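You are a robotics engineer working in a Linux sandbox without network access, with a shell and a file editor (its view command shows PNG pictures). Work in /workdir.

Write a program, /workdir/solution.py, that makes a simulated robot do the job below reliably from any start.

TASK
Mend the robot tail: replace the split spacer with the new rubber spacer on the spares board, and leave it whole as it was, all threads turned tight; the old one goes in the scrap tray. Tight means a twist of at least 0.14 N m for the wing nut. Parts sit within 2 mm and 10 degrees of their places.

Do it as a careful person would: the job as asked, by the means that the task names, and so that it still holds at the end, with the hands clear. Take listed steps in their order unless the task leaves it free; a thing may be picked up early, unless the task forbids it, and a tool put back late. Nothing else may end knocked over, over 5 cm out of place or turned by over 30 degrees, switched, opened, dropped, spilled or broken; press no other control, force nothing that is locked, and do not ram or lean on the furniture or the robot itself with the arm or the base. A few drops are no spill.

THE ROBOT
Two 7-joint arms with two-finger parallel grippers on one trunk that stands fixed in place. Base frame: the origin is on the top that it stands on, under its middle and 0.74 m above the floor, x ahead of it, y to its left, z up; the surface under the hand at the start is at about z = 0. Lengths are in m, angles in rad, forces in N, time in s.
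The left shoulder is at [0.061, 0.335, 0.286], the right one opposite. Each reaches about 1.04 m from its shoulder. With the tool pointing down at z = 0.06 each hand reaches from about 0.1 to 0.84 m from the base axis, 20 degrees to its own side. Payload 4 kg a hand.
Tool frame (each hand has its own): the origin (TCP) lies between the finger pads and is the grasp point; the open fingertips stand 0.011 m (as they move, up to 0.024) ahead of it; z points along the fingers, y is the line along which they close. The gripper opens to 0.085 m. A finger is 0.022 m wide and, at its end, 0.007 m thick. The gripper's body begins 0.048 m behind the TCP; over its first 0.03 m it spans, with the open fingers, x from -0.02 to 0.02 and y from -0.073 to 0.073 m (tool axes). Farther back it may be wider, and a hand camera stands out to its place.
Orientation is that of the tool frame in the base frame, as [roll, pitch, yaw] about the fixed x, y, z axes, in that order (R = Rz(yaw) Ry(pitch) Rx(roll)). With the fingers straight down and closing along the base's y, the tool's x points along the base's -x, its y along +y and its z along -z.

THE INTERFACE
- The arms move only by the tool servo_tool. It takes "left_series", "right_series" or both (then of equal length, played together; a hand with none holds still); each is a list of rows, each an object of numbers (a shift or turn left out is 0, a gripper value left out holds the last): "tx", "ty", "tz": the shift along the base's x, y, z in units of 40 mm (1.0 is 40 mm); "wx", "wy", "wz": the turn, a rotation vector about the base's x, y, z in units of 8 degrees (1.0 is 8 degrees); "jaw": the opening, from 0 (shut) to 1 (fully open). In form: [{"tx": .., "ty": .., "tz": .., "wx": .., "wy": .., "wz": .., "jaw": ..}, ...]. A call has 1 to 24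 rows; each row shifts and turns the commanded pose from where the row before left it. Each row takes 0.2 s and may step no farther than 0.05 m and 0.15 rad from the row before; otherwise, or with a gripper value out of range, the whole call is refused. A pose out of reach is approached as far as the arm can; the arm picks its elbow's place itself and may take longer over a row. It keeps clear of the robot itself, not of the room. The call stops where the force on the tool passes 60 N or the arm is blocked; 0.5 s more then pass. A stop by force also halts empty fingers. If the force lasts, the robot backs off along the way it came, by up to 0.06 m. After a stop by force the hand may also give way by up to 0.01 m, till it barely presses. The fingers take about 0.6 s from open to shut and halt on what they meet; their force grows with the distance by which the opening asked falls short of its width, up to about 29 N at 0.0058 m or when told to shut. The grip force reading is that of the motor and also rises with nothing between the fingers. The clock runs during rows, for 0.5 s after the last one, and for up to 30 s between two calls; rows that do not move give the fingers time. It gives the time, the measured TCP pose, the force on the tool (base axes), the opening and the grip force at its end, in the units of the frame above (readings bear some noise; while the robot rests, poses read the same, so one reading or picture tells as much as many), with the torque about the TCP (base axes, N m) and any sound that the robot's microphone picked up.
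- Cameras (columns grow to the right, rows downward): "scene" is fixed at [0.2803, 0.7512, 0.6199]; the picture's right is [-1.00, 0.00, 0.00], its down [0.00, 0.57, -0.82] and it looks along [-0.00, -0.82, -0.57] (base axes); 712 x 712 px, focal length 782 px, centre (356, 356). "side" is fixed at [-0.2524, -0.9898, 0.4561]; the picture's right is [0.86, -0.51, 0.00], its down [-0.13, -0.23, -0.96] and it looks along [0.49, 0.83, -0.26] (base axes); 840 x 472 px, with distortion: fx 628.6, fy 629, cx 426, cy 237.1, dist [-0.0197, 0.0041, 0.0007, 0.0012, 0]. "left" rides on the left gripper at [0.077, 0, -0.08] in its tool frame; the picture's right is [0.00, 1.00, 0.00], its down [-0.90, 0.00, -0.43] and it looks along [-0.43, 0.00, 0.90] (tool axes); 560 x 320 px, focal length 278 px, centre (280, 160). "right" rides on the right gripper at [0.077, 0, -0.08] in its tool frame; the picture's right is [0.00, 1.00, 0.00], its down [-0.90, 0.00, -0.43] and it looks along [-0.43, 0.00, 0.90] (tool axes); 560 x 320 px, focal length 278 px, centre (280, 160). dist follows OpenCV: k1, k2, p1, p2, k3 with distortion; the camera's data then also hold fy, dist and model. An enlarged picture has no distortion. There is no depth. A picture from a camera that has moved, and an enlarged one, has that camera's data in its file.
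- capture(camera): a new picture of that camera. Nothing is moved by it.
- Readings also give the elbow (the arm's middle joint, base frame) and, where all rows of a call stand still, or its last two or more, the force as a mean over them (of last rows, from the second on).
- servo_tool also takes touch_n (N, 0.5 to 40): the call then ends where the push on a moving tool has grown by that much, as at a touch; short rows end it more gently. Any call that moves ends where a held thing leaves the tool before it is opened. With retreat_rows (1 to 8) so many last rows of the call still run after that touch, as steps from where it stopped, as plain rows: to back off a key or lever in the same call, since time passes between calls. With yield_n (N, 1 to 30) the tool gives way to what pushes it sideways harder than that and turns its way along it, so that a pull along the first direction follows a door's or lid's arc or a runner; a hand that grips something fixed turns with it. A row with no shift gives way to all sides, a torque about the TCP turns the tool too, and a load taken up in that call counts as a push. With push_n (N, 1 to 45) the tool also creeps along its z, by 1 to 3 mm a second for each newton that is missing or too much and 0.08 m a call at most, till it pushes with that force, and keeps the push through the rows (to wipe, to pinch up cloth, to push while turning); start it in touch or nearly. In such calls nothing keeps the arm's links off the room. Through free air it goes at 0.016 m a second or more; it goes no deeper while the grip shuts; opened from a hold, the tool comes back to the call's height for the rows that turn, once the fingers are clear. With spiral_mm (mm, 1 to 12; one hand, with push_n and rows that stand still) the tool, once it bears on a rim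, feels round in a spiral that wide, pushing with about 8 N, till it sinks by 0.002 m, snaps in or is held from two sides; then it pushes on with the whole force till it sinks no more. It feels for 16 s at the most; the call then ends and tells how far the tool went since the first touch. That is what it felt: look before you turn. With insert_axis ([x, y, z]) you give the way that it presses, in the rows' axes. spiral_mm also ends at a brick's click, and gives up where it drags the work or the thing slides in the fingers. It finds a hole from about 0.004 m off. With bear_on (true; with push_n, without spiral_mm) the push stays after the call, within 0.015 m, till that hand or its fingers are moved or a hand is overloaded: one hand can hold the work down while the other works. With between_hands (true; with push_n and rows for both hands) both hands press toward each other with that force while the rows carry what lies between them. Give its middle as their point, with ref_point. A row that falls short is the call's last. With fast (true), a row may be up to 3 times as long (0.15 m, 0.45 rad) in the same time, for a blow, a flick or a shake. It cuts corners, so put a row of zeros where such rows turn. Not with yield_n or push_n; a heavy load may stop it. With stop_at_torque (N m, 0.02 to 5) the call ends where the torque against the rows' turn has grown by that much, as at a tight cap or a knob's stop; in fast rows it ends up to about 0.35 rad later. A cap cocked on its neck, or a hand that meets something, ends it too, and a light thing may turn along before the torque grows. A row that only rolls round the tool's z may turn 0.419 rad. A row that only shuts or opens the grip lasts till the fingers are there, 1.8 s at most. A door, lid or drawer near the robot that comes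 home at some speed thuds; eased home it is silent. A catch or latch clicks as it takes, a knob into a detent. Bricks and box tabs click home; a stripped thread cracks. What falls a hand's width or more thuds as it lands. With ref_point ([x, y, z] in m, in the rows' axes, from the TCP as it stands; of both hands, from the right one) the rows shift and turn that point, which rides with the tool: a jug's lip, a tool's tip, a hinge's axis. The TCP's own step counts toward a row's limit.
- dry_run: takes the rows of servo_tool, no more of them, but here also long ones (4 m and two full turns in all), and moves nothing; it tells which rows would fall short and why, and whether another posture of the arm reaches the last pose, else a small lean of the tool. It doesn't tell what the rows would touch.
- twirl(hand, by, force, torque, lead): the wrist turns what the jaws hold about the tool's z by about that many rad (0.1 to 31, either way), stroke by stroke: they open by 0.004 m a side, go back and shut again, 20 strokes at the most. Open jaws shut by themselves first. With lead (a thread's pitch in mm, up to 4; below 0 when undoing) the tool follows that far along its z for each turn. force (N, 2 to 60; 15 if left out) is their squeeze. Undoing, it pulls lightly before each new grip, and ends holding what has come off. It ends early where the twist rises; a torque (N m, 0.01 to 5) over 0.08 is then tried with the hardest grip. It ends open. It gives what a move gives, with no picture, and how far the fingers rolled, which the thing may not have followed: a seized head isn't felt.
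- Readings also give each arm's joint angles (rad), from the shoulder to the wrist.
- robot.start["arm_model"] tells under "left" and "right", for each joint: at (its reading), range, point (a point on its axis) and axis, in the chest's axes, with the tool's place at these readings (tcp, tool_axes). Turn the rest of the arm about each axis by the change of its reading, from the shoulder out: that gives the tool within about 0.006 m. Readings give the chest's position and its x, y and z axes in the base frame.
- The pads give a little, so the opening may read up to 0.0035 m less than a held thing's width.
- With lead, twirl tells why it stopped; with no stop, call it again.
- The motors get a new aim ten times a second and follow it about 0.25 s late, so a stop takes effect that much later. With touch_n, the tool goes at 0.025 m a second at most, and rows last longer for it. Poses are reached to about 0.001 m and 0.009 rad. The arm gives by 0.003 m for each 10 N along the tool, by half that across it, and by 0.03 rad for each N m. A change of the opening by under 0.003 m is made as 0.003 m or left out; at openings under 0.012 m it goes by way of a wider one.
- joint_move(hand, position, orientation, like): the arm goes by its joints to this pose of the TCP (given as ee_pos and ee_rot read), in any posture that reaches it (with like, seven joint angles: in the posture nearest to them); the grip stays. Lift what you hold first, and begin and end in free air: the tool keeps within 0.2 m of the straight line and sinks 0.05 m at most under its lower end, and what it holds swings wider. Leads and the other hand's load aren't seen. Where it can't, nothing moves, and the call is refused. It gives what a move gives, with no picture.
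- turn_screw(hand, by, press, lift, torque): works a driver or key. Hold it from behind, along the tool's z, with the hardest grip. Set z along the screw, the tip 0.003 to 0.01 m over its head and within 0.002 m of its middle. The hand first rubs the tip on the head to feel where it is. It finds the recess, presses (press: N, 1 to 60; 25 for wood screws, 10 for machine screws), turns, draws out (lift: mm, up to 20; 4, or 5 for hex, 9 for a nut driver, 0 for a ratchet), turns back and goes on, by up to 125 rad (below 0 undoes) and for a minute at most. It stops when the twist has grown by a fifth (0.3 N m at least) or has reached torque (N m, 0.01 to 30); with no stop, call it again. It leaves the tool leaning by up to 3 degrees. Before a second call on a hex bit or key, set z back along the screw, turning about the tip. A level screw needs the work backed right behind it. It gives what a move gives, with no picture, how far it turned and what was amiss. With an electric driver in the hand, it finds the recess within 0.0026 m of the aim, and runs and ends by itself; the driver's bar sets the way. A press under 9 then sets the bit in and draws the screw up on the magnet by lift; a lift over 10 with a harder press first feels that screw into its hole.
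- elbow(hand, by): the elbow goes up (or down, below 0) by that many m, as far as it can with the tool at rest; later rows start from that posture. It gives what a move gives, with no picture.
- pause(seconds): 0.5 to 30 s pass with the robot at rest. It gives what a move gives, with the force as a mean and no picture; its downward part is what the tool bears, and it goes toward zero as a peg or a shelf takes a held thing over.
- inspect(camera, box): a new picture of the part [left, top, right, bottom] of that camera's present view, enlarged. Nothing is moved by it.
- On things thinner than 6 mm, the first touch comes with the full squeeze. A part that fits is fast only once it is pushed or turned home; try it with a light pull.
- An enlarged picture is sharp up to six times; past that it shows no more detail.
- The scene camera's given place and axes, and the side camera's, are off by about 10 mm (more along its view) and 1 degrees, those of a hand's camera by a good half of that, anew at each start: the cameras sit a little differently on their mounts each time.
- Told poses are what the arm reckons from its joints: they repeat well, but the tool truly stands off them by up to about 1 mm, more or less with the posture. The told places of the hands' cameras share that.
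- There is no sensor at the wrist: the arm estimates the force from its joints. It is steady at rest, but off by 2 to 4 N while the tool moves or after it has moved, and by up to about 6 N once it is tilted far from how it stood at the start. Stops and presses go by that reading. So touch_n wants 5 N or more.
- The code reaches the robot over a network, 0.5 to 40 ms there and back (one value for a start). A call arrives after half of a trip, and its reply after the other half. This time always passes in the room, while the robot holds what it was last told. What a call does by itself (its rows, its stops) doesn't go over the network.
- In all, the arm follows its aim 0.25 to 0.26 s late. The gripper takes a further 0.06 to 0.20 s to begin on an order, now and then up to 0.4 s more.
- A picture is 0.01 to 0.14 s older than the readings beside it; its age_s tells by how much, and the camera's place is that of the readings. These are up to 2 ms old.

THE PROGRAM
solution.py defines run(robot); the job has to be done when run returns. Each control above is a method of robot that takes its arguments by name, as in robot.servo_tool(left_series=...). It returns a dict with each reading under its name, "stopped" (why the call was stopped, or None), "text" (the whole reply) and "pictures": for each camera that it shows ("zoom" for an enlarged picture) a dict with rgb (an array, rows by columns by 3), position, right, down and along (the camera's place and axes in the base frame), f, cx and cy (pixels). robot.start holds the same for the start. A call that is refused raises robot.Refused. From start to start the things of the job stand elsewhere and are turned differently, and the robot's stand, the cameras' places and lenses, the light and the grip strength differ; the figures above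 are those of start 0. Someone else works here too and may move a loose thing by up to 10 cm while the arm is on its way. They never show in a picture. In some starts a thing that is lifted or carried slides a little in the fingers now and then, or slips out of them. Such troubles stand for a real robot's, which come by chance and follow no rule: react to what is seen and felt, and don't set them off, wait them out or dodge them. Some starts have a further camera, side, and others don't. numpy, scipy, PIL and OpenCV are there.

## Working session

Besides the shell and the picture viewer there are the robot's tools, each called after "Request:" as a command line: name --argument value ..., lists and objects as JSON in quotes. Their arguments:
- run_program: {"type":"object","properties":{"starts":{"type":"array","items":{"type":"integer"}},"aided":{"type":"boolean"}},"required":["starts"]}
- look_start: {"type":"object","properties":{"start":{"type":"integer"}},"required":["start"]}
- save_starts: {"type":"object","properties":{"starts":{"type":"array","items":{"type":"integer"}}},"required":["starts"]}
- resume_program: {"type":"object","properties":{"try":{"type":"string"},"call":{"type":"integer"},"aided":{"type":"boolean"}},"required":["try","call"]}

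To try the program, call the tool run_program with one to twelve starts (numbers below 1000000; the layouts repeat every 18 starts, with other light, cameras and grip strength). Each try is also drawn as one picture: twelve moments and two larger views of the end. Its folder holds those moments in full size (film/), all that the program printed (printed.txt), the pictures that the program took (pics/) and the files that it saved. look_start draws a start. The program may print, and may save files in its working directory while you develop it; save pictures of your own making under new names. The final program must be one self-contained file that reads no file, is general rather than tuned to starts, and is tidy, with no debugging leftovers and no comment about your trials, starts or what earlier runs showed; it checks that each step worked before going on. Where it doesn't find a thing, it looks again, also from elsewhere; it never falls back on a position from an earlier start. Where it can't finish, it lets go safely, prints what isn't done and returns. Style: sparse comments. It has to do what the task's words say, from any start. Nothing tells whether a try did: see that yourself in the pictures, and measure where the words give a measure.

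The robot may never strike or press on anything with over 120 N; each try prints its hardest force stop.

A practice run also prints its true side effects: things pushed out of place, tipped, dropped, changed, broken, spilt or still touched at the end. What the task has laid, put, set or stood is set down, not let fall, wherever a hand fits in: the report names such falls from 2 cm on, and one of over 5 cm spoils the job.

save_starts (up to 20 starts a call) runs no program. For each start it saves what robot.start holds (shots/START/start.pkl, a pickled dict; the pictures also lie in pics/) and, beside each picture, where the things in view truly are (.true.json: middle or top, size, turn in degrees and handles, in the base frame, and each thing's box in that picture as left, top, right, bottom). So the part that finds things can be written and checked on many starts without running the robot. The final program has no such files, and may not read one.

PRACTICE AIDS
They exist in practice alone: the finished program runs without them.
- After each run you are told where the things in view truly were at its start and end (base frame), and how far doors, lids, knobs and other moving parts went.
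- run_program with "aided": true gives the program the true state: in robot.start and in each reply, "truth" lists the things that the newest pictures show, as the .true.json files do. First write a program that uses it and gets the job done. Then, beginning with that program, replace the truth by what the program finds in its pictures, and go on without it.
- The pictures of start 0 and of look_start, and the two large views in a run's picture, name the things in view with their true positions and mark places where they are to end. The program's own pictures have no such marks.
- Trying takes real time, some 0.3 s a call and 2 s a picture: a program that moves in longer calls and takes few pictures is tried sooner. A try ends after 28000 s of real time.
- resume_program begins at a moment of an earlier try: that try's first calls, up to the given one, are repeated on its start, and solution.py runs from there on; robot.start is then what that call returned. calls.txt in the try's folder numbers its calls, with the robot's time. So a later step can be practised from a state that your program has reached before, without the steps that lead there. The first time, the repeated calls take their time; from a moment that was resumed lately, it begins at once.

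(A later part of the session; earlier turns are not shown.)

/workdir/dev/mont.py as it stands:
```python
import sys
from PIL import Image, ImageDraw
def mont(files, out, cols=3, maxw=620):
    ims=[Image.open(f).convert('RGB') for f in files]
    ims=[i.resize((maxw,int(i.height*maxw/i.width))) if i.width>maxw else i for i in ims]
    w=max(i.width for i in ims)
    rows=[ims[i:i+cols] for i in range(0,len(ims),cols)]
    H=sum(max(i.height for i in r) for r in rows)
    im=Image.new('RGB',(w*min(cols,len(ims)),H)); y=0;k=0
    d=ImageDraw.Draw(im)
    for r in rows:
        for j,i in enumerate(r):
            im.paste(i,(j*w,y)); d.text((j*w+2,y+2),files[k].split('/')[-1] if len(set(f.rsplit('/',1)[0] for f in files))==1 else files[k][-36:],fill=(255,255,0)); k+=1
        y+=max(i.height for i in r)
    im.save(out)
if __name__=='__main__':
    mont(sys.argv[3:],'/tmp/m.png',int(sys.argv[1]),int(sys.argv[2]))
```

Request:
run_program --starts '[101,1005,1006,2005,2006,2007,3001,3002,3003,4001,4002,105]' --aided true

```text
start 101: the program ran to its end; ended at 939 s after 627 calls; force stops 0; side effects: none; picture: runs/023_start101/film.png
truly, at the start (base frame, m): tail stand middle [0.292, 0.117, 0.088], turned -93.0 degrees; tail segment middle [0.291, 0.111, 0.036], turned -93.0 degrees; rubber spacer middle [0.292, 0.117, 0.049], turned -93.0 degrees; tail segment middle [0.291, 0.111, 0.062], turned -93.0 degrees; rubber spacer middle [0.292, 0.117, 0.075], turned -93.0 degrees; tail segment middle [0.291, 0.111, 0.088], turned -93.0 degrees; rubber spacer middle [0.349, 0.316, 0.011], turned 60.0 degrees; tail segment middle [0.291, 0.111, 0.113], turned -93.0 degrees; rubber spacer middle [0.292, 0.117, 0.126], turned -93.0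 degrees; tail segment middle [0.291, 0.111, 0.139], turned -93.0 degrees; wing nut middle [0.292, 0.117, 0.157], turned -93.0 degrees; tail tip middle [0.292, 0.117, 0.184], turned -93.0 degrees; split spacer middle [0.292, 0.117, 0.101], turned -93.0 degrees; scrap tray top [0.319, -0.117, 0.004], turned -125.0 degrees; tail leaflet middle [0.515, 0.029, 0.133], turned -86.0 degrees; scrap tray middle [0.319, -0.117, 0.015], turned -125.0 degrees
truly, at the end (base frame, m): tail stand middle [0.292, 0.117, 0.088], turned -100.0 degrees; tail segment middle [0.29, 0.11, 0.036], turned -100.0 degrees; rubber spacer middle [0.291, 0.117, 0.049], turned -100.0 degrees; tail segment middle [0.29, 0.11, 0.062], turned -100.0 degrees; rubber spacer middle [0.291, 0.117, 0.075], turned -100.0 degrees; tail segment middle [0.29, 0.11, 0.088], turned -100.0 degrees; rubber spacer middle [0.292, 0.116, 0.101], turned -25.0 degrees; tail segment middle [0.291, 0.11, 0.114], turned -101.0 degrees; rubber spacer middle [0.292, 0.117, 0.127], turned -26.0 degrees; tail segment middle [0.291, 0.11, 0.14], turned -101.0 degrees; wing nut middle [0.292, 0.117, 0.155], turned 127.0 degrees; tail tip middle [0.292, 0.117, 0.183], turned -57.0 degrees; split spacer middle [0.319, -0.117, 0.009], turned -95.0 degrees; tail leaflet middle [0.515, 0.029, 0.133], turned -86.0 degrees; spares board middle [0.291, 0.273, 0.004], turned -104.0 degrees; scrap tray middle [0.32, -0.117, 0.015], turned -125.0 degrees

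start 1005: the program ran to its end; ended at 443 s after 353 calls; force stops 0; side effects: none; picture: runs/023_start1005/film.png
truly, at the start (base frame, m): tail stand middle [0.417, -0.102, 0.088], turned -148.0 degrees; tail segment middle [0.412, -0.106, 0.036], turned -148.0 degrees; rubber spacer middle [0.417, -0.102, 0.049], turned -148.0 degrees; tail segment middle [0.412, -0.106, 0.062], turned -148.0 degrees; rubber spacer middle [0.417, -0.102, 0.075], turned -148.0 degrees; tail segment middle [0.412, -0.106, 0.088], turned -148.0 degrees; rubber spacer middle [0.414, 0.175, 0.01], turned 161.0 degrees; tail segment middle [0.412, -0.106, 0.113], turned -148.0 degrees; rubber spacer middle [0.417, -0.102, 0.126], turned -148.0 degrees; tail segment middle [0.412, -0.106, 0.139], turned -148.0 degrees; wing nut middle [0.417, -0.102, 0.157], turned -148.0 degrees; tail tip middle [0.417, -0.102, 0.184], turned -148.0 degrees; split spacer middle [0.417, -0.102, 0.101], turned -148.0 degrees; scrap tray top [0.422, -0.298, 0.004], turned -122.0 degrees; scrap tray middle [0.422, -0.298, 0.015], turned -122.0 degrees; tail leaflet middle [0.611, 0.001, 0.133], turned -90.0 degrees
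truly, at the end (base frame, m): tail stand middle [0.417, -0.102, 0.088], turned -148.0 degrees; tail segment middle [0.412, -0.106, 0.036], turned -148.0 degrees; rubber spacer middle [0.417, -0.102, 0.049], turned -148.0 degrees; tail segment middle [0.412, -0.106, 0.062], turned -148.0 degrees; rubber spacer middle [0.417, -0.102, 0.075], turned -148.0 degrees; tail segment middle [0.412, -0.106, 0.088], turned -148.0 degrees; rubber spacer middle [0.414, 0.175, 0.01], turned 161.0 degrees; tail segment middle [0.412, -0.106, 0.113], turned -148.0 degrees; rubber spacer middle [0.417, -0.102, 0.126], turned -148.0 degrees; tail segment middle [0.412, -0.106, 0.139], turned -148.0 degrees; wing nut middle [0.417, -0.102, 0.157], turned -148.0 degrees; tail tip middle [0.467, -0.144, 0.009], turned -62.0 degrees; split spacer middle [0.417, -0.102, 0.101], turned -148.0 degrees; scrap tray top [0.422, -0.298, 0.004], turned -122.0 degrees; tail leaflet middle [0.611, 0.001, 0.133], turned -90.0 degrees; scrap tray middle [0.422, -0.298, 0.015], turned -122.0 degrees
Stopped: no clear pose is in reach. Not done: drop; drop; drop; drop.

start 1006: the program ran to its end; ended at 228 s after 174 calls; force stops 0; side effects: none; picture: runs/023_start1006/film.png
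truly, at the start (base frame, m): tail stand middle [0.283, -0.094, 0.088], turned -74.0 degrees; tail segment middle [0.284, -0.101, 0.036], turned -74.0 degrees; rubber spacer middle [0.283, -0.094, 0.049], turned -74.0 degrees; tail segment middle [0.284, -0.101, 0.062], turned -74.0 degrees; rubber spacer middle [0.283, -0.094, 0.075], turned -74.0 degrees; tail segment middle [0.284, -0.101, 0.088], turned -74.0 degrees; rubber spacer middle [0.227, 0.18, 0.013], turned 173.0 degrees; tail segment middle [0.284, -0.101, 0.113], turned -74.0 degrees; rubber spacer middle [0.283, -0.094, 0.126], turned -74.0 degrees; tail segment middle [0.285, -0.101, 0.139], turned -74.0 degrees; wing nut middle [0.283, -0.094, 0.157], turned -74.0 degrees; tail tip middle [0.283, -0.094, 0.184], turned -74.0 degrees; split spacer middle [0.283, -0.094, 0.101], turned -74.0 degrees; scrap tray top [0.273, -0.315, 0.004], turned -124.0 degrees; tail leaflet middle [0.483, -0.078, 0.133], turned -91.0 degrees; scrap tray middle [0.273, -0.315, 0.015], turned -124.0 degrees
truly, at the end (base frame, m): tail stand middle [0.283, -0.094, 0.088], turned -74.0 degrees; tail segment middle [0.284, -0.101, 0.036], turned -74.0 degrees; rubber spacer middle [0.283, -0.094, 0.049], turned -74.0 degrees; tail segment middle [0.284, -0.101, 0.062], turned -74.0 degrees; rubber spacer middle [0.283, -0.094, 0.075], turned -74.0 degrees; tail segment middle [0.284, -0.101, 0.088], turned -74.0 degrees; rubber spacer middle [0.227, 0.18, 0.013], turned 173.0 degrees; tail segment middle [0.284, -0.101, 0.113], turned -74.0 degrees; rubber spacer middle [0.283, -0.094, 0.126], turned -74.0 degrees; tail segment middle [0.285, -0.101, 0.139], turned -74.0 degrees; wing nut middle [0.283, -0.094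, 0.157], turned -74.0 degrees; tail tip middle [0.367, -0.066, 0.017], turned -76.0 degrees; split spacer middle [0.283, -0.094, 0.101], turned -74.0 degrees; spares board middle [0.222, 0.124, 0.004], turned -60.0 degrees; tail leaflet middle [0.483, -0.078, 0.133], turned -91.0 degrees
Stopped: no clear pose is in reach. Not done: drop; drop; drop; drop.

start 2005: the program ran to its end; ended at 822 s after 798 calls; force stops 0; side effects: none; picture: runs/023_start2005/film.png
truly, at the start (base frame, m): tail stand middle [0.422, 0.075, 0.088], turned -119.0 degrees; tail segment middle [0.419, 0.069, 0.036], turned -119.0 degrees; rubber spacer middle [0.422, 0.075, 0.049], turned -119.0 degrees; tail segment middle [0.419, 0.069, 0.062], turned -119.0 degrees; rubber spacer middle [0.422, 0.075, 0.075], turned -119.0 degrees; tail segment middle [0.419, 0.069, 0.088], turned -119.0 degrees; rubber spacer middle [0.363, 0.232, 0.012], turned 27.0 degrees; tail segment middle [0.419, 0.069, 0.113], turned -119.0 degrees; rubber spacer middle [0.422, 0.075, 0.126], turned -119.0 degrees; tail segment middle [0.419, 0.069, 0.139], turned -119.0 degrees; wing nut middle [0.422, 0.075, 0.157], turned -119.0 degrees; tail tip middle [0.422, 0.075, 0.184], turned -119.0 degrees; split spacer middle [0.422, 0.075, 0.101], turned -119.0 degrees; scrap tray top [0.374, -0.276, 0.004], turned -112.0 degrees; tail leaflet middle [0.627, -0.04, 0.133], turned -90.0 degrees; scrap tray middle [0.374, -0.276, 0.015], turned -112.0 degrees
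truly, at the end (base frame, m): tail stand middle [0.422, 0.075, 0.088], turned -119.0 degrees; tail segment middle [0.419, 0.069, 0.036], turned -119.0 degrees; rubber spacer middle [0.422, 0.075, 0.049], turned -119.0 degrees; tail segment middle [0.419, 0.069, 0.062], turned -119.0 degrees; rubber spacer middle [0.422, 0.075, 0.075], turned -119.0 degrees; tail segment middle [0.419, 0.069, 0.088], turned -119.0 degrees; rubber spacer middle [0.363, 0.232, 0.012], turned 27.0 degrees; tail segment middle [0.419, 0.069, 0.113], turned -118.0 degrees; rubber spacer middle [0.422, 0.074, 0.126], turned -118.0 degrees; tail segment middle [0.419, 0.069, 0.139], turned -118.0 degrees; wing nut middle [0.445, -0.074, 0.006], turned 149.0 degrees; tail tip middle [0.388, -0.056, 0.017], turned -120.0 degrees; split spacer middle [0.422, 0.075, 0.101], turned -119.0 degrees; scrap tray top [0.374, -0.276, 0.004], turned -112.0 degrees; scrap tray middle [0.374, -0.276, 0.015], turned -112.0 degrees; tail leaflet middle [0.627, -0.04, 0.133], turned -90.0 degrees
Stopped: no clear pose is in reach. Not done: drop; drop.

start 2006: the program ran to its end; ended at 1171 s after 1087 calls; force stops 0; side effects: none; picture: runs/023_start2006/film.png
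truly, at the start (base frame, m): tail stand middle [0.213, -0.139, 0.088], turned -113.0 degrees; tail segment middle [0.21, -0.145, 0.036], turned -113.0 degrees; rubber spacer middle [0.213, -0.139, 0.049], turned -113.0 degrees; tail segment middle [0.21, -0.145, 0.062], turned -113.0 degrees; rubber spacer middle [0.213, -0.139, 0.075], turned -113.0 degrees; tail segment middle [0.21, -0.145, 0.088], turned -113.0 degrees; rubber spacer middle [0.358, 0.27, 0.013], turned 41.0 degrees; tail segment middle [0.21, -0.145, 0.113], turned -113.0 degrees; rubber spacer middle [0.213, -0.139, 0.126], turned -113.0 degrees; tail segment middle [0.21, -0.145, 0.139], turned -113.0 degrees; wing nut middle [0.213, -0.139, 0.157], turned -113.0 degrees; tail tip middle [0.213, -0.139, 0.184], turned -113.0 degrees; split spacer middle [0.213, -0.139, 0.101], turned -113.0 degrees; scrap tray top [0.361, -0.22, 0.004], turned -114.0 degrees; tail leaflet middle [0.596, -0.031, 0.133], turned -83.0 degrees; scrap tray middle [0.361, -0.22, 0.015], turned -114.0 degrees
truly, at the end (base frame, m): tail stand middle [0.213, -0.139, 0.088], turned -113.0 degrees; tail segment middle [0.21, -0.145, 0.036], turned -113.0 degrees; rubber spacer middle [0.213, -0.139, 0.049], turned -113.0 degrees; tail segment middle [0.21, -0.145, 0.062], turned -113.0 degrees; rubber spacer middle [0.213, -0.139, 0.075], turned -113.0 degrees; tail segment middle [0.21, -0.145, 0.088], turned -113.0 degrees; rubber spacer middle [0.358, 0.27, 0.013], turned 41.0 degrees; tail segment middle [0.21, -0.145, 0.113], turned -113.0 degrees; rubber spacer middle [0.213, -0.139, 0.126], turned -113.0 degrees; tail segment middle [0.21, -0.145, 0.139], turned -113.0 degrees; wing nut middle [0.22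, -0.15, 0.155], turned -112.0 degrees; tail tip middle [0.284, -0.024, 0.017], turned -120.0 degrees; split spacer middle [0.213, -0.139, 0.101], turned -113.0 degrees; scrap tray top [0.343, -0.217, 0.004], turned -135.0 degrees; scrap tray middle [0.343, -0.217, 0.015], turned -135.0 degrees; tail leaflet middle [0.596, -0.031, 0.133], turned -83.0 degrees
Stopped: the fingers missed the wing nut. Not done: drop; drop.

start 2007: the program ran to its end; ended at 783 s after 551 calls; force stops 0; side effects: none; picture: runs/023_start2007/film.png
truly, at the start (base frame, m): tail stand middle [0.402, -0.01, 0.088], turned -106.0 degrees; tail segment middle [0.4, -0.017, 0.036], turned -106.0 degrees; rubber spacer middle [0.402, -0.01, 0.049], turned -106.0 degrees; tail segment middle [0.4, -0.017, 0.062], turned -106.0 degrees; rubber spacer middle [0.402, -0.01, 0.075], turned -106.0 degrees; tail segment middle [0.4, -0.017, 0.088], turned -106.0 degrees; rubber spacer middle [0.357, 0.238, 0.013], turned -18.0 degrees; tail segment middle [0.4, -0.017, 0.113], turned -106.0 degrees; rubber spacer middle [0.402, -0.01, 0.126], turned -106.0 degrees; tail segment middle [0.401, -0.017, 0.139], turned -106.0 degrees; wing nut middle [0.402, -0.01, 0.157], turned -106.0 degrees; tail tip middle [0.402, -0.01, 0.184], turned -106.0 degrees; split spacer middle [0.402, -0.01, 0.101], turned -106.0 degrees; scrap tray top [0.343, -0.249, 0.004], turned -94.0 degrees; tail leaflet middle [0.584, 0.033, 0.133], turned -89.0 degrees; spares board middle [0.392, 0.247, 0.004], turned -91.0 degrees
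truly, at the end (base frame, m): tail stand middle [0.402, -0.01, 0.088], turned -106.0 degrees; tail segment middle [0.401, -0.016, 0.036], turned -106.0 degrees; rubber spacer middle [0.402, -0.01, 0.049], turned -106.0 degrees; tail segment middle [0.401, -0.016, 0.062], turned -106.0 degrees; rubber spacer middle [0.402, -0.01, 0.075], turned -106.0 degrees; tail segment middle [0.401, -0.016, 0.088], turned -106.0 degrees; rubber spacer middle [0.369, 0.232, 0.013], turned -12.0 degrees; tail segment middle [0.401, -0.016, 0.113], turned -106.0 degrees; rubber spacer middle [0.402, -0.01, 0.126], turned -106.0 degrees; tail segment middle [0.401, -0.017, 0.139], turned -106.0 degrees; wing nut middle [0.324, -0.109, 0.007], turned 66.0 degrees; tail tip middle [0.269, -0.025, 0.017], turned -105.0 degrees; split spacer middle [0.402, -0.01, 0.101], turned -106.0 degrees; scrap tray top [0.346, -0.25, 0.004], turned -90.0 degrees; scrap tray middle [0.346, -0.25, 0.015], turned -90.0 degrees; tail leaflet middle [0.584, 0.033, 0.133], turned -89.0 degrees
Stopped: the fingers missed the wing nut. Not done: drop; drop; drop.

start 3001: the program ran to its end; ended at 972 s after 818 calls; force stops 0; side effects: scrap tray was pushed out of place; picture: runs/023_start3001/film.png
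truly, at the start (base frame, m): tail stand middle [0.263, -0.058, 0.088], turned -125.0 degrees; tail segment middle [0.259, -0.064, 0.036], turned -125.0 degrees; rubber spacer middle [0.263, -0.058, 0.049], turned -125.0 degrees; tail segment middle [0.259, -0.064, 0.062], turned -125.0 degrees; rubber spacer middle [0.263, -0.058, 0.075], turned -125.0 degrees; tail segment middle [0.259, -0.064, 0.088], turned -125.0 degrees; rubber spacer middle [0.214, 0.171, 0.013], turned -17.0 degrees; tail segment middle [0.259, -0.064, 0.113], turned -125.0 degrees; rubber spacer middle [0.263, -0.058, 0.126], turned -125.0 degrees; tail segment middle [0.259, -0.064, 0.139], turned -125.0 degrees; wing nut middle [0.263, -0.058, 0.157], turned -125.0 degrees; tail tip middle [0.263, -0.058, 0.184], turned -125.0 degrees; split spacer middle [0.263, -0.058, 0.101], turned -125.0 degrees; scrap tray top [0.211, -0.225, 0.004], turned -105.0 degrees; tail leaflet middle [0.481, 0.011, 0.133], turned -89.0 degrees; scrap tray middle [0.211, -0.225, 0.015], turned -105.0 degrees
truly, at the end (base frame, m): tail stand middle [0.263, -0.058, 0.088], turned -124.0 degrees; tail segment middle [0.259, -0.063, 0.036], turned -124.0 degrees; rubber spacer middle [0.263, -0.058, 0.049], turned -124.0 degrees; tail segment middle [0.259, -0.063, 0.062], turned -124.0 degrees; rubber spacer middle [0.263, -0.058, 0.075], turned -124.0 degrees; tail segment middle [0.259, -0.063, 0.088], turned -124.0 degrees; rubber spacer middle [0.214, 0.171, 0.013], turned -17.0 degrees; tail segment middle [0.259, -0.064, 0.114], turned -124.0 degrees; rubber spacer middle [0.263, -0.058, 0.127], turned -124.0 degrees; tail segment middle [0.371, 0.145, 0.018], turned -3.0 degrees; wing nut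 middle [0.14, 0.0, 0.008], turned -13.0 degrees; tail tip middle [0.301, 0.072, 0.017], turned -125.0 degrees; split spacer middle [0.263, -0.058, 0.101], turned -124.0 degrees; scrap tray top [0.151, -0.167, 0.004], turned -135.0 degrees; scrap tray middle [0.151, -0.167, 0.015], turned -135.0 degrees
Stopped: the fingers missed the top segment. Not done: drop; drop; drop.

start 3002: the program ran to its end; ended at 879 s after 681 calls; force stops 0; side effects: none; picture: runs/023_start3002/film.png
truly, at the start (base frame, m): tail stand middle [0.354, 0.007, 0.088], turned -152.0 degrees; tail segment middle [0.349, 0.004, 0.036], turned -152.0 degrees; rubber spacer middle [0.354, 0.007, 0.049], turned -152.0 degrees; tail segment middle [0.349, 0.004, 0.062], turned -152.0 degrees; rubber spacer middle [0.354, 0.007, 0.075], turned -152.0 degrees; tail segment middle [0.349, 0.004, 0.088], turned -152.0 degrees; rubber spacer middle [0.315, 0.329, 0.011], turned 52.0 degrees; tail segment middle [0.349, 0.004, 0.113], turned -152.0 degrees; rubber spacer middle [0.354, 0.007, 0.126], turned -152.0 degrees; tail segment middle [0.349, 0.004, 0.139], turned -152.0 degrees; wing nut middle [0.354, 0.007, 0.157], turned -152.0 degrees; tail tip middle [0.354, 0.007, 0.184], turned -152.0 degrees; split spacer middle [0.354, 0.007, 0.101], turned -152.0 degrees; scrap tray top [0.323, -0.197, 0.004], turned -69.0 degrees; scrap tray middle [0.323, -0.197, 0.015], turned -69.0 degrees; tail leaflet middle [0.565, -0.02, 0.133], turned -93.0 degrees
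truly, at the end (base frame, m): tail stand middle [0.355, 0.007, 0.088], turned -152.0 degrees; tail segment middle [0.349, 0.004, 0.036], turned -152.0 degrees; rubber spacer middle [0.355, 0.007, 0.049], turned -152.0 degrees; tail segment middle [0.349, 0.004, 0.062], turned -152.0 degrees; rubber spacer middle [0.355, 0.007, 0.075], turned -152.0 degrees; tail segment middle [0.349, 0.004, 0.088], turned -152.0 degrees; rubber spacer middle [0.315, 0.329, 0.011], turned 52.0 degrees; tail segment middle [0.349, 0.004, 0.114], turned -152.0 degrees; rubber spacer middle [0.355, 0.007, 0.127], turned -152.0 degrees; tail segment middle [0.377, 0.146, 0.008], turned 120.0 degrees; wing nut middle [0.245, -0.072, 0.008], turned -30.0 degrees; tail tip middle [0.221, 0.028, 0.017], turned -150.0 degrees; split spacer middle [0.355, 0.007, 0.101], turned -152.0 degrees; scrap tray top [0.323, -0.197, 0.004], turned -69.0 degrees; tail leaflet middle [0.565, -0.02, 0.133], turned -93.0 degrees; spares board middle [0.35, 0.27, 0.004], turned -106.0 degrees

start 3003: the program ran to its end; ended at 752 s after 807 calls; force stops 0; side effects: none; picture: runs/023_start3003/film.png
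truly, at the start (base frame, m): tail stand middle [0.417, -0.102, 0.088], turned -148.0 degrees; tail segment middle [0.412, -0.106, 0.036], turned -148.0 degrees; rubber spacer middle [0.417, -0.102, 0.049], turned -148.0 degrees; tail segment middle [0.412, -0.106, 0.062], turned -148.0 degrees; rubber spacer middle [0.417, -0.102, 0.075], turned -148.0 degrees; tail segment middle [0.412, -0.106, 0.088], turned -148.0 degrees; rubber spacer middle [0.414, 0.175, 0.01], turned 161.0 degrees; tail segment middle [0.412, -0.106, 0.113], turned -148.0 degrees; rubber spacer middle [0.417, -0.102, 0.126], turned -148.0 degrees; tail segment middle [0.412, -0.106, 0.139], turned -148.0 degrees; wing nut middle [0.417, -0.102, 0.157], turned -148.0 degrees; tail tip middle [0.417, -0.102, 0.184], turned -148.0 degrees; split spacer middle [0.417, -0.102, 0.101], turned -148.0 degrees; scrap tray top [0.422, -0.298, 0.004], turned -122.0 degrees; tail leaflet middle [0.611, 0.001, 0.133], turned -90.0 degrees; spares board middle [0.377, 0.235, 0.004], turned -94.0 degrees
truly, at the end (base frame, m): tail stand middle [0.418, -0.102, 0.088], turned -148.0 degrees; tail segment middle [0.412, -0.106, 0.036], turned -148.0 degrees; rubber spacer middle [0.418, -0.102, 0.049], turned -148.0 degrees; tail segment middle [0.412, -0.106, 0.062], turned -148.0 degrees; rubber spacer middle [0.418, -0.102, 0.075], turned -148.0 degrees; tail segment middle [0.412, -0.106, 0.088], turned -148.0 degrees; tail segment middle [0.412, -0.106, 0.114], turned -148.0 degrees; rubber spacer middle [0.418, -0.102, 0.127], turned -148.0 degrees; tail segment middle [0.167, -0.216, 0.008], turned -179.0 degrees; wing nut middle [0.284, -0.128, 0.008], turned -28.0 degrees; tail tip middle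 [0.306, -0.225, 0.017], turned 164.0 degrees; split spacer middle [0.418, -0.102, 0.101], turned -148.0 degrees; scrap tray top [0.423, -0.285, 0.004], turned -120.0 degrees; scrap tray middle [0.423, -0.285, 0.015], turned -120.0 degrees; tail leaflet middle [0.611, 0.001, 0.133], turned -90.0 degrees
Stopped: no clear pose is in reach. Not done: drop; drop; drop.
The hand is not clear: the hand fell short of its goal.

start 4001: the program ran to its end; ended at 510 s after 445 calls; force stops 0; side effects: none; picture: runs/023_start4001/film.png
truly, at the start (base frame, m): tail stand middle [0.27, -0.021, 0.088], turned -114.0 degrees; tail segment middle [0.267, -0.027, 0.036], turned -114.0 degrees; rubber spacer middle [0.27, -0.021, 0.049], turned -114.0 degrees; tail segment middle [0.267, -0.027, 0.062], turned -114.0 degrees; rubber spacer middle [0.27, -0.021, 0.075], turned -114.0 degrees; tail segment middle [0.267, -0.027, 0.088], turned -114.0 degrees; rubber spacer middle [0.337, 0.286, 0.013], turned 116.0 degrees; tail segment middle [0.267, -0.027, 0.113], turned -114.0 degrees; rubber spacer middle [0.27, -0.021, 0.126], turned -114.0 degrees; tail segment middle [0.268, -0.027, 0.139], turned -114.0 degrees; wing nut middle [0.27, -0.021, 0.157], turned -114.0 degrees; tail tip middle [0.27, -0.021, 0.184], turned -114.0 degrees; split spacer middle [0.27, -0.021, 0.101], turned -114.0 degrees; scrap tray top [0.27, -0.215, 0.004], turned -97.0 degrees; tail leaflet middle [0.494, -0.015, 0.133], turned -87.0 degrees; scrap tray middle [0.27, -0.215, 0.015], turned -97.0 degrees
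truly, at the end (base frame, m): tail stand middle [0.27, -0.021, 0.088], turned -114.0 degrees; tail segment middle [0.267, -0.027, 0.036], turned -114.0 degrees; rubber spacer middle [0.27, -0.021, 0.049], turned -114.0 degrees; tail segment middle [0.267, -0.027, 0.062], turned -114.0 degrees; rubber spacer middle [0.27, -0.021, 0.075], turned -114.0 degrees; tail segment middle [0.267, -0.027, 0.088], turned -114.0 degrees; rubber spacer middle [0.271, -0.021, 0.195], turned -161.0 degrees; tail segment middle [0.267, -0.027, 0.113], turned -114.0 degrees; rubber spacer middle [0.27, -0.021, 0.126], turned -114.0 degrees; tail segment middle [0.268, -0.027, 0.139], turned -114.0 degrees; wing nut middle [0.27, -0.021, 0.157], turned -114.0 degrees; tail tip middle [0.27, -0.021, 0.184], turned -114.0 degrees; split spacer middle [0.27, -0.021, 0.101], turned -114.0 degrees; scrap tray top [0.27, -0.215, 0.004], turned -97.0 degrees; tail leaflet middle [0.494, -0.015, 0.133], turned -87.0 degrees; scrap tray middle [0.27, -0.215, 0.015], turned -97.0 degrees
Stopped: the new spacer is not to be found. Not done: drop; drop; drop; drop; drop; drop.

start 4002: the program ran to its end; ended at 177 s after 130 calls; force stops 0; side effects: none; picture: runs/023_start4002/film.png
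truly, at the start (base frame, m): tail stand middle [0.283, -0.132, 0.088], turned -84.0 degrees; tail segment middle [0.284, -0.138, 0.036], turned -84.0 degrees; rubber spacer middle [0.283, -0.132, 0.049], turned -84.0 degrees; tail segment middle [0.284, -0.138, 0.062], turned -84.0 degrees; rubber spacer middle [0.283, -0.132, 0.075], turned -84.0 degrees; tail segment middle [0.284, -0.138, 0.088], turned -84.0 degrees; rubber spacer middle [0.324, 0.198, 0.013], turned 162.0 degrees; tail segment middle [0.284, -0.138, 0.113], turned -84.0 degrees; rubber spacer middle [0.283, -0.132, 0.126], turned -84.0 degrees; tail segment middle [0.284, -0.138, 0.139], turned -84.0 degrees; wing nut middle [0.283, -0.132, 0.157], turned -84.0 degrees; tail tip middle [0.283, -0.132, 0.184], turned -84.0 degrees; split spacer middle [0.283, -0.132, 0.101], turned -84.0 degrees; scrap tray top [0.294, -0.354, 0.004], turned -107.0 degrees; tail leaflet middle [0.481, -0.105, 0.133], turned -86.0 degrees; scrap tray middle [0.294, -0.354, 0.015], turned -107.0 degrees
truly, at the end (base frame, m): tail stand middle [0.283, -0.132, 0.088], turned -84.0 degrees; tail segment middle [0.284, -0.138, 0.036], turned -84.0 degrees; rubber spacer middle [0.283, -0.132, 0.049], turned -84.0 degrees; tail segment middle [0.284, -0.138, 0.062], turned -84.0 degrees; rubber spacer middle [0.283, -0.132, 0.075], turned -84.0 degrees; tail segment middle [0.284, -0.138, 0.088], turned -84.0 degrees; rubber spacer middle [0.37, -0.123, 0.007], turned 136.0 degrees; tail segment middle [0.284, -0.138, 0.113], turned -84.0 degrees; rubber spacer middle [0.283, -0.132, 0.126], turned -84.0 degrees; tail segment middle [0.284, -0.138, 0.139], turned -84.0 degrees; wing nut middle [0.283, -0.132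, 0.157], turned -84.0 degrees; tail tip middle [0.283, -0.132, 0.184], turned -84.0 degrees; split spacer middle [0.283, -0.132, 0.101], turned -84.0 degrees; scrap tray top [0.294, -0.354, 0.004], turned -107.0 degrees; spares board middle [0.284, 0.151, 0.004], turned -83.0 degrees; tail leaflet middle [0.481, -0.105, 0.133], turned -86.0 degrees
Stopped: no clear pose is in reach. Not done: drop; drop; drop; drop; drop; drop; drop; drop.

start 105: the program ran to its end; ended at 982 s after 665 calls; force stops 0; side effects: none; picture: runs/023_start105/film.png
truly, at the start (base frame, m): tail stand middle [0.417, -0.102, 0.088], turned -148.0 degrees; tail segment middle [0.412, -0.106, 0.036], turned -148.0 degrees; rubber spacer middle [0.417, -0.102, 0.049], turned -148.0 degrees; tail segment middle [0.412, -0.106, 0.062], turned -148.0 degrees; rubber spacer middle [0.417, -0.102, 0.075], turned -148.0 degrees; tail segment middle [0.412, -0.106, 0.088], turned -148.0 degrees; rubber spacer middle [0.414, 0.175, 0.01], turned 161.0 degrees; tail segment middle [0.412, -0.106, 0.113], turned -148.0 degrees; rubber spacer middle [0.417, -0.102, 0.126], turned -148.0 degrees; tail segment middle [0.412, -0.106, 0.139], turned -148.0 degrees; wing nut middle [0.417, -0.102, 0.157], turned -148.0 degrees; tail tip middle [0.417, -0.102, 0.184], turned -148.0 degrees; split spacer middle [0.417, -0.102, 0.101], turned -148.0 degrees; scrap tray top [0.422, -0.298, 0.004], turned -122.0 degrees; tail leaflet middle [0.611, 0.001, 0.133], turned -90.0 degrees; spares board middle [0.377, 0.235, 0.004], turned -94.0 degrees
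truly, at the end (base frame, m): tail stand middle [0.414, -0.101, 0.088], turned -160.0 degrees; tail segment middle [0.407, -0.103, 0.036], turned -160.0 degrees; rubber spacer middle [0.414, -0.1, 0.049], turned -160.0 degrees; tail segment middle [0.407, -0.103, 0.062], turned -160.0 degrees; rubber spacer middle [0.414, -0.101, 0.075], turned -160.0 degrees; tail segment middle [0.408, -0.103, 0.088], turned -160.0 degrees; rubber spacer middle [0.414, -0.101, 0.101], turned 164.0 degrees; tail segment middle [0.408, -0.103, 0.114], turned -160.0 degrees; rubber spacer middle [0.414, -0.101, 0.127], turned -157.0 degrees; tail segment middle [0.408, -0.103, 0.14], turned -161.0 degrees; wing nut middle [0.414, -0.101, 0.155], turned -146.0 degrees; tail tip middle [0.414, -0.1, 0.183], turned -130.0 degrees; split spacer middle [0.422, -0.299, 0.009], turned -107.0 degrees; scrap tray top [0.422, -0.299, 0.004], turned -122.0 degrees; tail leaflet middle [0.611, 0.001, 0.133], turned -90.0 degrees; scrap tray middle [0.422, -0.299, 0.015], turned -122.0 degrees
```

```bash
cd /workdir; cat > dev/ls.sh <<'E'
#!/bin/bash
# usage: ls.sh run_start [from] [to] [maxlines]
awk -v a=${2:-0} -v b=${3:-99999} '$1>=a && $1<=b' runs/$1/out.txt | grep -v " candidates \|   fits " | cut -c1-175 | awk '{k=$2; if(k=="dry"){n++; if(n==1)print substr($0,1,8) "dry " substr($0,45,110); next} if(n>1)print "   ...",n,"dry"; n=0; print}' | head -${4:-80}
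E
chmod +x dev/ls.sh; for s in 1005 1006 2005 2006 2007 3001 3002 3003 4001 4002; do echo "## $s"; grep "DROP\|GIVE\|RECOV\|MISHAP\|CRASH" runs/023_start$s/out.txt | cut -c1-150 | awk '{t=$1; $1=""; if($0==p){n++}else{ if(n)print "     x" n+1; n=0; print t $0}; p=$0}'; done; for s in 101 105; do grep "tighten\|MISHAP\|dry" runs/023_start$s/out.txt | cut -c1-160; done
```

```text
## 1005
88 === DROP tip r 0.004 pitch 0 [([0.038, -0.065, 0.009], 90)]
162 MISHAP Mishap('the tip was not seen in the fingers')
281 === RECOVERED
304 === DROP tip r 0.004 pitch 0 [([0.05, -0.042, 0.009], 90)]
315 MISHAP NoRoom('no clear pose is in reach')
     x8
442 GIVE UP NoRoom('no clear pose is in reach')
## 1006
86 === DROP tip r 0.012 pitch 0 [([0.084, 0.028, 0.017], 0)]
95 MISHAP NoRoom('no clear pose is in reach')
107 === RECOVERED
107 MISHAP NoRoom('no clear pose is in reach')
     x8
226 GIVE UP NoRoom('no clear pose is in reach')
## 2005
306 === DROP wing nut r 0.025 pitch 0 [([0.02, 0.065, 0.012], 26)]
365 MISHAP NoRoom('no clear pose is in reach')
381 === RECOVERED
412 MISHAP NoRoom('no clear pose is in reach')
     x2
550 === DROP wing nut r 0.05 pitch 1.2 [([-0.003, 0.088, 0.008], 0)]
580 MISHAP Mishap('something is under the fingers')
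595 === RECOVERED
624 === DROP wing nut r 0.004 pitch 0 [([0.023, -0.148, 0.006], 127)]
650 MISHAP NoRoom('no clear pose is in reach')
     x8
821 GIVE UP NoRoom('no clear pose is in reach')
## 2006
306 === DROP wing nut r 0.004 pitch 0 [([0.153, 0.077, 0.008], 180)]
334 MISHAP Mishap('the fingers missed the wing nut')
     x2
422 === RECOVERED
437 MISHAP Mishap('the fingers missed the wing nut')
475 === DROP wing nut r 0.012 pitch 1.2 [([-0.062, 0.087, 0.007], 90)]
534 MISHAP Mishap('the fingers missed the wing nut')
     x3
702 === RECOVERED
721 === DROP wing nut r 0.012 pitch 0 [([0.007, -0.01, 0.155], 0)]
736 MISHAP NoRoom('no clear pose is in reach')
850 MISHAP Mishap('the wing nut does not stay in its place')
951 MISHAP Mishap('the fingers missed the wing nut')
     x3
1058 MISHAP NoRoom('no clear pose is in reach')
1130 MISHAP Mishap('the fingers missed the wing nut')
     x2
1167 GIVE UP Mishap('the fingers missed the wing nut')
## 2007
320 === DROP wing nut r 0.025 pitch 0 [([-0.072, 0.037, 0.008], 0)]
402 === RECOVERED
427 === DROP wing nut r 0.05 pitch 1.2 [([-0.002, 0.135, 0.007], 90)]
453 MISHAP Mishap('the fingers missed the wing nut')
     x2
567 MISHAP NoRoom('no clear pose is in reach')
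600 MISHAP Mishap('something is under the fingers')
626 MISHAP NoRoom('no clear pose is in reach')
662 MISHAP Mishap('the fingers missed the wing nut')
     x3
779 GIVE UP Mishap('the fingers missed the wing nut')
## 3001
338 === DROP top segment r 0.012 pitch 0 [([0.063, 0.181, 0.008], 180)]
392 === RECOVERED
416 === DROP top segment r 0.025 pitch 1.2 [([-0.047, 0.044, 0.017], 90)]
517 === RECOVERED
539 === DROP top segment r 0.012 pitch 0 [([0.109, 0.203, 0.018], 90)]
592 MISHAP NoRoom('no clear pose is in reach')
626 MISHAP Mishap('the fingers missed the top segment')
     x4
804 MISHAP NoRoom('no clear pose is in reach')
928 MISHAP Mishap('the fingers missed the top segment')
     x2
967 GIVE UP Mishap('the fingers missed the top segment')
## 3002
328 MISHAP Mishap('stopped in row 6 (left hand): the held thing left the tool; the commanded pose is now the measured one')
366 === DROP top segment r 0.025 pitch 0 [([0.044, -0.205, 0.013], 90)]
386 MISHAP NoRoom('no clear pose is in reach')
     x2
563 === RECOVERED
586 === DROP top segment r 0.012 pitch 1.2 [([0.011, 0.087, 0.008], 180)]
680 === RECOVERED
702 === DROP top segment r 0.004 pitch 0 []
736 === RECOVERED
759 === DROP top segment r 0.004 pitch 1.2 [([-0.014, 0.136, 0.008], 0)]
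797 MISHAP Mishap('stopped in row 4 (left hand): the held thing left the tool; the commanded pose is now the measured one')
812 === RECOVERED
835 === DROP top segment r 0.05 pitch 0 [([0.036, -0.077, 0.008], 0)]
874 === RECOVERED
## 3003
330 === DROP top segment r 0.05 pitch 0 [([-0.081, -0.086, 0.008], 180)]
400 === RECOVERED
423 === DROP top segment r 0.025 pitch 1.2 [([-0.142, 0.142, 0.008], 180)]
464 === RECOVERED
486 === DROP top segment r 0.012 pitch 0 [([-0.25, -0.114, 0.008], 0)]
517 MISHAP Mishap('the fingers missed the top segment')
     x7
730 MISHAP NoRoom('no clear pose is in reach')
743 GIVE UP NoRoom('no clear pose is in reach')
744 MISHAP Mishap('the hand fell short of its goal')
## 4001
51 MISHAP Mishap('stopped in row 4 (left hand): the held thing left the tool; the commanded pose is now the measured one')
88 === DROP new spacer r 0.05 pitch 0 [([0.01, -0.048, 0.019], 0)]
175 === RECOVERED
199 === DROP new spacer r 0.035 pitch 1.2 [([-0.195, 0.15, 0.016], 90)]
292 === RECOVERED
315 === DROP new spacer r 0.004 pitch 0 []
400 MISHAP Mishap('the new spacer is not to be found')
     x2
509 GIVE UP Mishap('the new spacer is not to be found')
## 4002
54 === DROP new spacer r 0.035 pitch 0 [([0.087, 0.009, 0.007], 8)]
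60 MISHAP NoRoom('no clear pose is in reach')
     x8
175 GIVE UP NoRoom('no clear pose is in reach')
  881 tighten 0.18 6.27 1.368
  897 tighten 0.3 6.006 0.0257
  836 MISHAP Mishap('the tail has been moved') 
  918 tighten 0.23 6.115 0.1318
  932 tighten 0.2 6.123 -0.038
  948 tighten 0.26 5.794 0.0663
```

```bash
cd /workdir && dev/ls.sh 023_start105 640 990 90
```

```text
  648 stroke -6.169 0.0339 -0.12 [1.7,1.7,0.8] 1.983
  662 stroke -5.669 0.0339 0.01 [-0.6,0.2,2.2] 2.007
  676 stroke -5.169 0.0339 -0.03 [2.6,-0.7,-1.2] 2.03
  690 stroke -4.669 0.0339 -0.22 [-1.2,-3.0,0.0] 2.049
  703 stroke -4.169 0.0339 -0.07 [-0.5,-3.0,1.9] 2.053
  716 stroke -3.669 0.0339 -0.27 [-2.1,-4.1,1.3] 2.063
  731 stroke -3.169 0.0339 -0.02 [-0.1,-4.1,-0.1] 2.082
  744 stroke -2.669 0.0339 0.04 [-0.9,-2.3,1.1] 2.093
  758 stroke -2.169 0.0339 -0.08 [-0.5,-4.4,0.0] 2.124
  770 stroke -1.669 0.0339 -0.17 [-1.3,-2.3,0.1] 2.142
  783 stroke -1.169 0.0339 0.01 [-1.5,-2.2,1.3] 2.149
  795 stroke -0.6691 0.0339 0.02 [-1.4,-2.0,0.5] 2.175
  809 stroke -0.1691 0.0339 0 [-4.3,0.7,1.5] 2.19
  820 stroke 0 0.0339 -0.16 [-2.5,-1.7,1.1] 0.393
  823 stand 0.3197 [-0.0004,-0.0004] -150.9
  836 MISHAP Mishap('the tail has been moved') 
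  841 stand 0.7969 [0.0001,0.0005] -153.5
  841 fit wing nut True 0.514 0 [0.4146,-0.1016,0.1477] [0.5194,-0.9089] -151.1 err [-1.3,-0.7,-1.2] yaw 31.0 tilt 0
  843 stand 0.8004 [0.0003,-0.0005] -153.5
  843 fit wing nut True 0.6546 0 [0.4147,-0.1021,0.1481] [-0.2259,0.0656] -148.8 err [-1.3,-1.1,-0.8] yaw 31.0 tilt 0
  845 fit wing nut True 0.6576 0 [0.4148,-0.1022,0.1484] [-0.0192,0.0963] -148.8 err [-1.2,-1.2,-0.5] yaw 31.0 tilt 0
  857 fit wing nut True 0.6925 0 [0.4149,-0.102,0.1482] [0.0002,-0.0008] -148.5 err [-1.1,-1.0,-0.7] yaw 31.0 tilt 0
  858 fit wing nut True 0.6352 0.0011 [0.415,-0.1022,0.1486] [0.0001,0.0001] 19.96 err [-1.0,-1.2,-0.3] yaw 20.0 tilt 0
  858   lag [-0.0691,-0.004] -0.05
  860 fit wing nut True 0.6396 0 [0.4151,-0.1023,0.1488] [0.0006,-0.0004] 8.449 err [-0.9,-1.3,-0.1] yaw 9.0 tilt 0
  860   lag [-0.1165,-0.0125] -0.13
  861 fit wing nut True 0.5728 0 [0.4151,-0.1022,0.1488] [0.001,0.0002] -2.981 err [-0.9,-1.2,-0.1] yaw -3.0 tilt 0
  861   lag [-0.0873,0.0014] -0.17
  863 fit wing nut True 0.5731 0 [0.415,-0.1024,0.1488] [-0.0001,0.0012] -14.12 err [-1.0,-1.4,-0.1] yaw -14.0 tilt 0
  863   lag [0.2338,0.0624] -0.16
  864 fit wing nut True 0.6179 0 [0.4152,-0.1023,0.1487] [0.0004,-0.0005] -25.87 err [-0.8,-1.3,0.8] yaw -26.0 tilt 0
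  864   lag [-0.0564,0.0001] -0.07
  866 fit wing nut True 0.604 0 [0.4151,-0.1023,0.1488] [0.0012,0.0005] -37.42 err [-0.9,-1.3,0.9] yaw -37.0 tilt 0
  866   lag [-0.1511,0.0506] -0.04
  867 fit wing nut True 0.6482 0 [0.415,-0.1024,0.1488] [0.001,0.0005] -48.52 err [-1.0,-1.4,0.9] yaw -49.0 tilt 0
  867   lag [0.2052,0.0359] 0.07
  868 fit wing nut True 0.6656 0 [0.415,-0.1023,0.1486] [-0.0048,-0.0034] -59.96 err [-1.0,-1.3,0.7] yaw -60.0 tilt 0
  868   lag [0.2273,0.0373] -0.15
  870 fit wing nut True 0.6591 0 [0.4149,-0.1024,0.1486] [-0.0054,-0.0025] -71.29 err [-1.1,-1.4,0.7] yaw -71.0 tilt 0
  870   lag [0.3534,-0.0022] -0.14
  871 fit wing nut True 0.6696 0 [0.4147,-0.1022,0.1485] [-0.0047,-0.0007] -82.8 err [-1.3,-1.2,0.6] yaw -83.0 tilt 0
  871   lag [0.3032,0.0245] -0.15
  880 fit wing nut True 0.6884 0 [0.4147,-0.1024,0.1479] [1.3729,0.1366] -82.89 err [-1.1,-1.4,0.0] yaw -83.0 tilt 0
  892 fit wing nut True 0.6573 0 [0.4147,-0.1023,0.1478] [0.003,0.0003] -82.6 err [-1.3,-1.3,-0.1] yaw -83.0 tilt 0
  894 fit wing nut True 0.6156 0 [0.4152,-0.1024,0.1487] [0.0027,0.0015] 86.44 err [-0.8,-1.4,0.8] yaw -94.0 tilt 0
  894   lag [0.5017,-0.0746] -0.08
  896 fit wing nut True 0.6039 0 [0.4152,-0.1024,0.1485] [0.0023,-0.0004] 74.74 err [-0.8,-1.4,0.6] yaw -105.0 tilt 0
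  896   lag [0.2637,-0.1078] -0.14
  898 fit wing nut True 0.6041 0 [0.4147,-0.1031,0.1485] [0.0036,-0.0017] 62.9 err [-0.3,-1.1,0.6] yaw -117.0 tilt 0
  898   lag [-0.12,-0.5957] 0.1
  899 fit wing nut True 0.6472 0 [0.4134,-0.1018,0.1485] [0.0025,-0.0018] 52.25 err [-0.6,-0.8,0.6] yaw -128.0 tilt 0
  899   lag [0.6881,-6.3255] -0.12
  902 stand 0.7566 [-0.0018,0.0007] -159.7
  902 fit wing nut True 0.6612 0 [0.4133,-0.1016,0.1485] [0.4987,-0.3136] 51.47 err [-0.6,-0.7,0.6] yaw -128.0 tilt 0
  918 stand 0.7485 [-0.0004,-0.0001] -159.9
  918 fit wing nut True 0.5721 0 [0.4133,-0.1018,0.1482] [-0.0586,0.6415] 45.36 err [-0.7,-0.7,0.3] yaw -135.0 tilt 0
  918 tighten 0.23 6.115 0.1318
  932 stand 0.746 [-0.0004,0.0002] -159.8
  932 fit wing nut True 0.6002 0 [0.4134,-0.1015,0.1485] [-0.1914,0.9057] 39.23 err [-0.6,-0.4,0.6] yaw -141.0 tilt 0
  932 tighten 0.2 6.123 -0.038
  948 stand 0.7522 [-0.0005,0.0001] -159.9
  948 fit wing nut True 0.6342 0 [0.4133,-0.1015,0.1483] [0.0802,0.9157] 33.44 err [-0.6,-0.4,0.4] yaw -146.0 tilt 0
  948 tighten 0.26 5.794 0.0663
  948 === bring tip put_on
  955 fit tip True 0.8058 0.9468 [0.2839,-0.1289,0.0003] [0.1984,-0.2234] 120.4 err [-1.1,-0.9,0.3] yaw -150.0 tilt 0
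  964 gripped tip 0.0177 44.6 [0.0003,0.0005,-0.0002] [-0.7,-1.1,0.3]
  970 fit tip True 0.779 0.8219 [0.3932,-0.073,0.2149] [-0.1344,0.2418] 125.1 err [-0.8,-0.9,-0.1] yaw -130.0 tilt 0
  970 hold tip [-0.0003,-0.0,0.0] [0.0018,-0.0129,0.0]
  970 stand 0.8355 [-0.0,0.0004] -159.9
  970 rod 0.7469 [0.0003,0.0002]
  975    >> ['heard: snap']
  978 pressed -0.0008 [-3.0,1.7,8.3] , 0.0001], [0.0, 1.0, 0.0], [-0.0001, 0.0, 1.0]] heard: snap
  981 fit tip True 0.8397 0.9066 [0.4132,-0.1013,0.1664] [0.0679,0.0248] 125.1 err [-0.8,-1.3,0.4] yaw -130.0 tilt 0
  982 END
```

```bash
cd /workdir && python3 dev/mont.py 3 680 runs/023_start4002/map.png runs/023_start1006/map.png runs/023_start2005/map.png $(ls runs/023_start4002/sk_*seek.jpg | sed -n 3p) $(ls runs/023_start1006/sk_*seek.jpg | sed -n 3p) $(ls runs/023_start2005/sk_*seek.jpg | tail -1) $(ls runs/023_start4002/film/*.png | tail -1) $(ls runs/023_start1006/film/*.png | tail -1) $(ls runs/023_start2005/film/*.png | tail -1); dev/ls.sh 023_start4002 50 100 12; dev/ls.sh 023_start1006 80 130 12;  dev/ls.sh 023_start2005 620 700 12
```

```text
   50    >> ['heard: thud']
   54 === DROP new spacer r 0.035 pitch 0 [([0.087, 0.009, 0.007], 8)]
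   60 fit new spacer True 0.8432 0.877 [0.3696,-0.1224,0.0029] [-7.9896,-2.3706] -0.1678 err [-1.1,0.4,0.9] yaw 136.0 tilt 8
   60 === bring new spacer lay_aside
   60 MISHAP NoRoom('no clear pose is in reach') 
   70 fit new spacer True 0.82 0.8832 [0.3698,-0.1227,0.0028] [-8.2058,-2.1208] -0.1543 err [-0.9,0.1,0.7] yaw 136.0 tilt 8
   70 MISHAP NoRoom('no clear pose is in reach') 
   90 fit new spacer True 0.8191 0.882 [0.3699,-0.1228,0.0031] [-8.1379,-2.1691] -0.1565 err [-0.8,0.1,1.0] yaw 136.0 tilt 8
   90 MISHAP NoRoom('no clear pose is in reach') 
   82    >> ['heard: thud']
   86 === DROP tip r 0.012 pitch 0 [([0.084, 0.028, 0.017], 0)]
   88 stand 0.7633 [0.0001,0.001] -74.54
   88 fit tip False 0.1029 0 [0.2821,-0.0949,0.1675] [0.6648,-0.8775] -74.54 err [-84.8,-29.2,167.5] yaw -76.0 tilt 0
   95 fit tip True 0.7898 0.7358 [0.3675,-0.0659,0.0004] [-0.3646,-0.2918] -0.0009 err [0.4,0.1,0.4] yaw -76.0 tilt 0
   95 === bring tip lay_aside
   95 MISHAP NoRoom('no clear pose is in reach') 
  107 fit tip True 0.7911 0.7393 [0.3676,-0.0659,0.0011] [-0.4328,-0.3216] -0.0012 err [0.5,0.0,1.0] yaw -76.0 tilt 0
  107 === RECOVERED
  107 MISHAP NoRoom('no clear pose is in reach') 
  119 fit tip True 0.7908 0.7296 [0.3676,-0.0659,0.001] [-0.4938,-0.3387] -0.0015 err [0.5,0.0,1.0] yaw -76.0 tilt 0
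  119 MISHAP NoRoom('no clear pose is in reach') 
  624 === DROP wing nut r 0.004 pitch 0 [([0.023, -0.148, 0.006], 127)]
  626 stand 0.7871 [-0.0002,0.0003] -118.5
  626 fit wing nut False 0.0956 0 [0.4214,0.0744,0.165] [-0.3312,0.2825] -51.05 err [-23.6,148.5,166.1] yaw 149.0 tilt 127
  632 fit wing nut False 0.2679 0.6516 [0.3671,0.2255,0.0149] [55.5544,13.8012] 103.7 err [-71.0,301.2,9.2] yaw 149.0 tilt 127
  642 fit wing nut False 0.3073 0.2026 [0.3704,0.2103,0.0149] [55.0358,15.915] 105.9 err [-67.8,286.3,9.0] yaw 149.0 tilt 127
  645 fit wing nut False 0.2192 0.658 [0.3587,0.2387,0.0074] [42.4805,38.2995] 132 err [-81.0,317.5,1.0] yaw 149.0 tilt 127
  645   dry  4, 5 (row 4: the arm would meet the robot's body; short by 0.009 m and 0.0 rad; no clear posture reaches the 
   ... 4 dry
  650 fit wing nut True 0.3911 0 [0.0278,0.0031,0.01] [49.7903,0.2487] 89.5 err [-411.0,77.1,0.5] yaw 149.0 tilt 127
  650 === bring wing nut lay_aside
  650   dry  2, 3, 4, 5 (row 2: the arm would meet the robot's body; short by 0.004 m and 0.244 rad; no clear posture reac
   ... 41 dry
```

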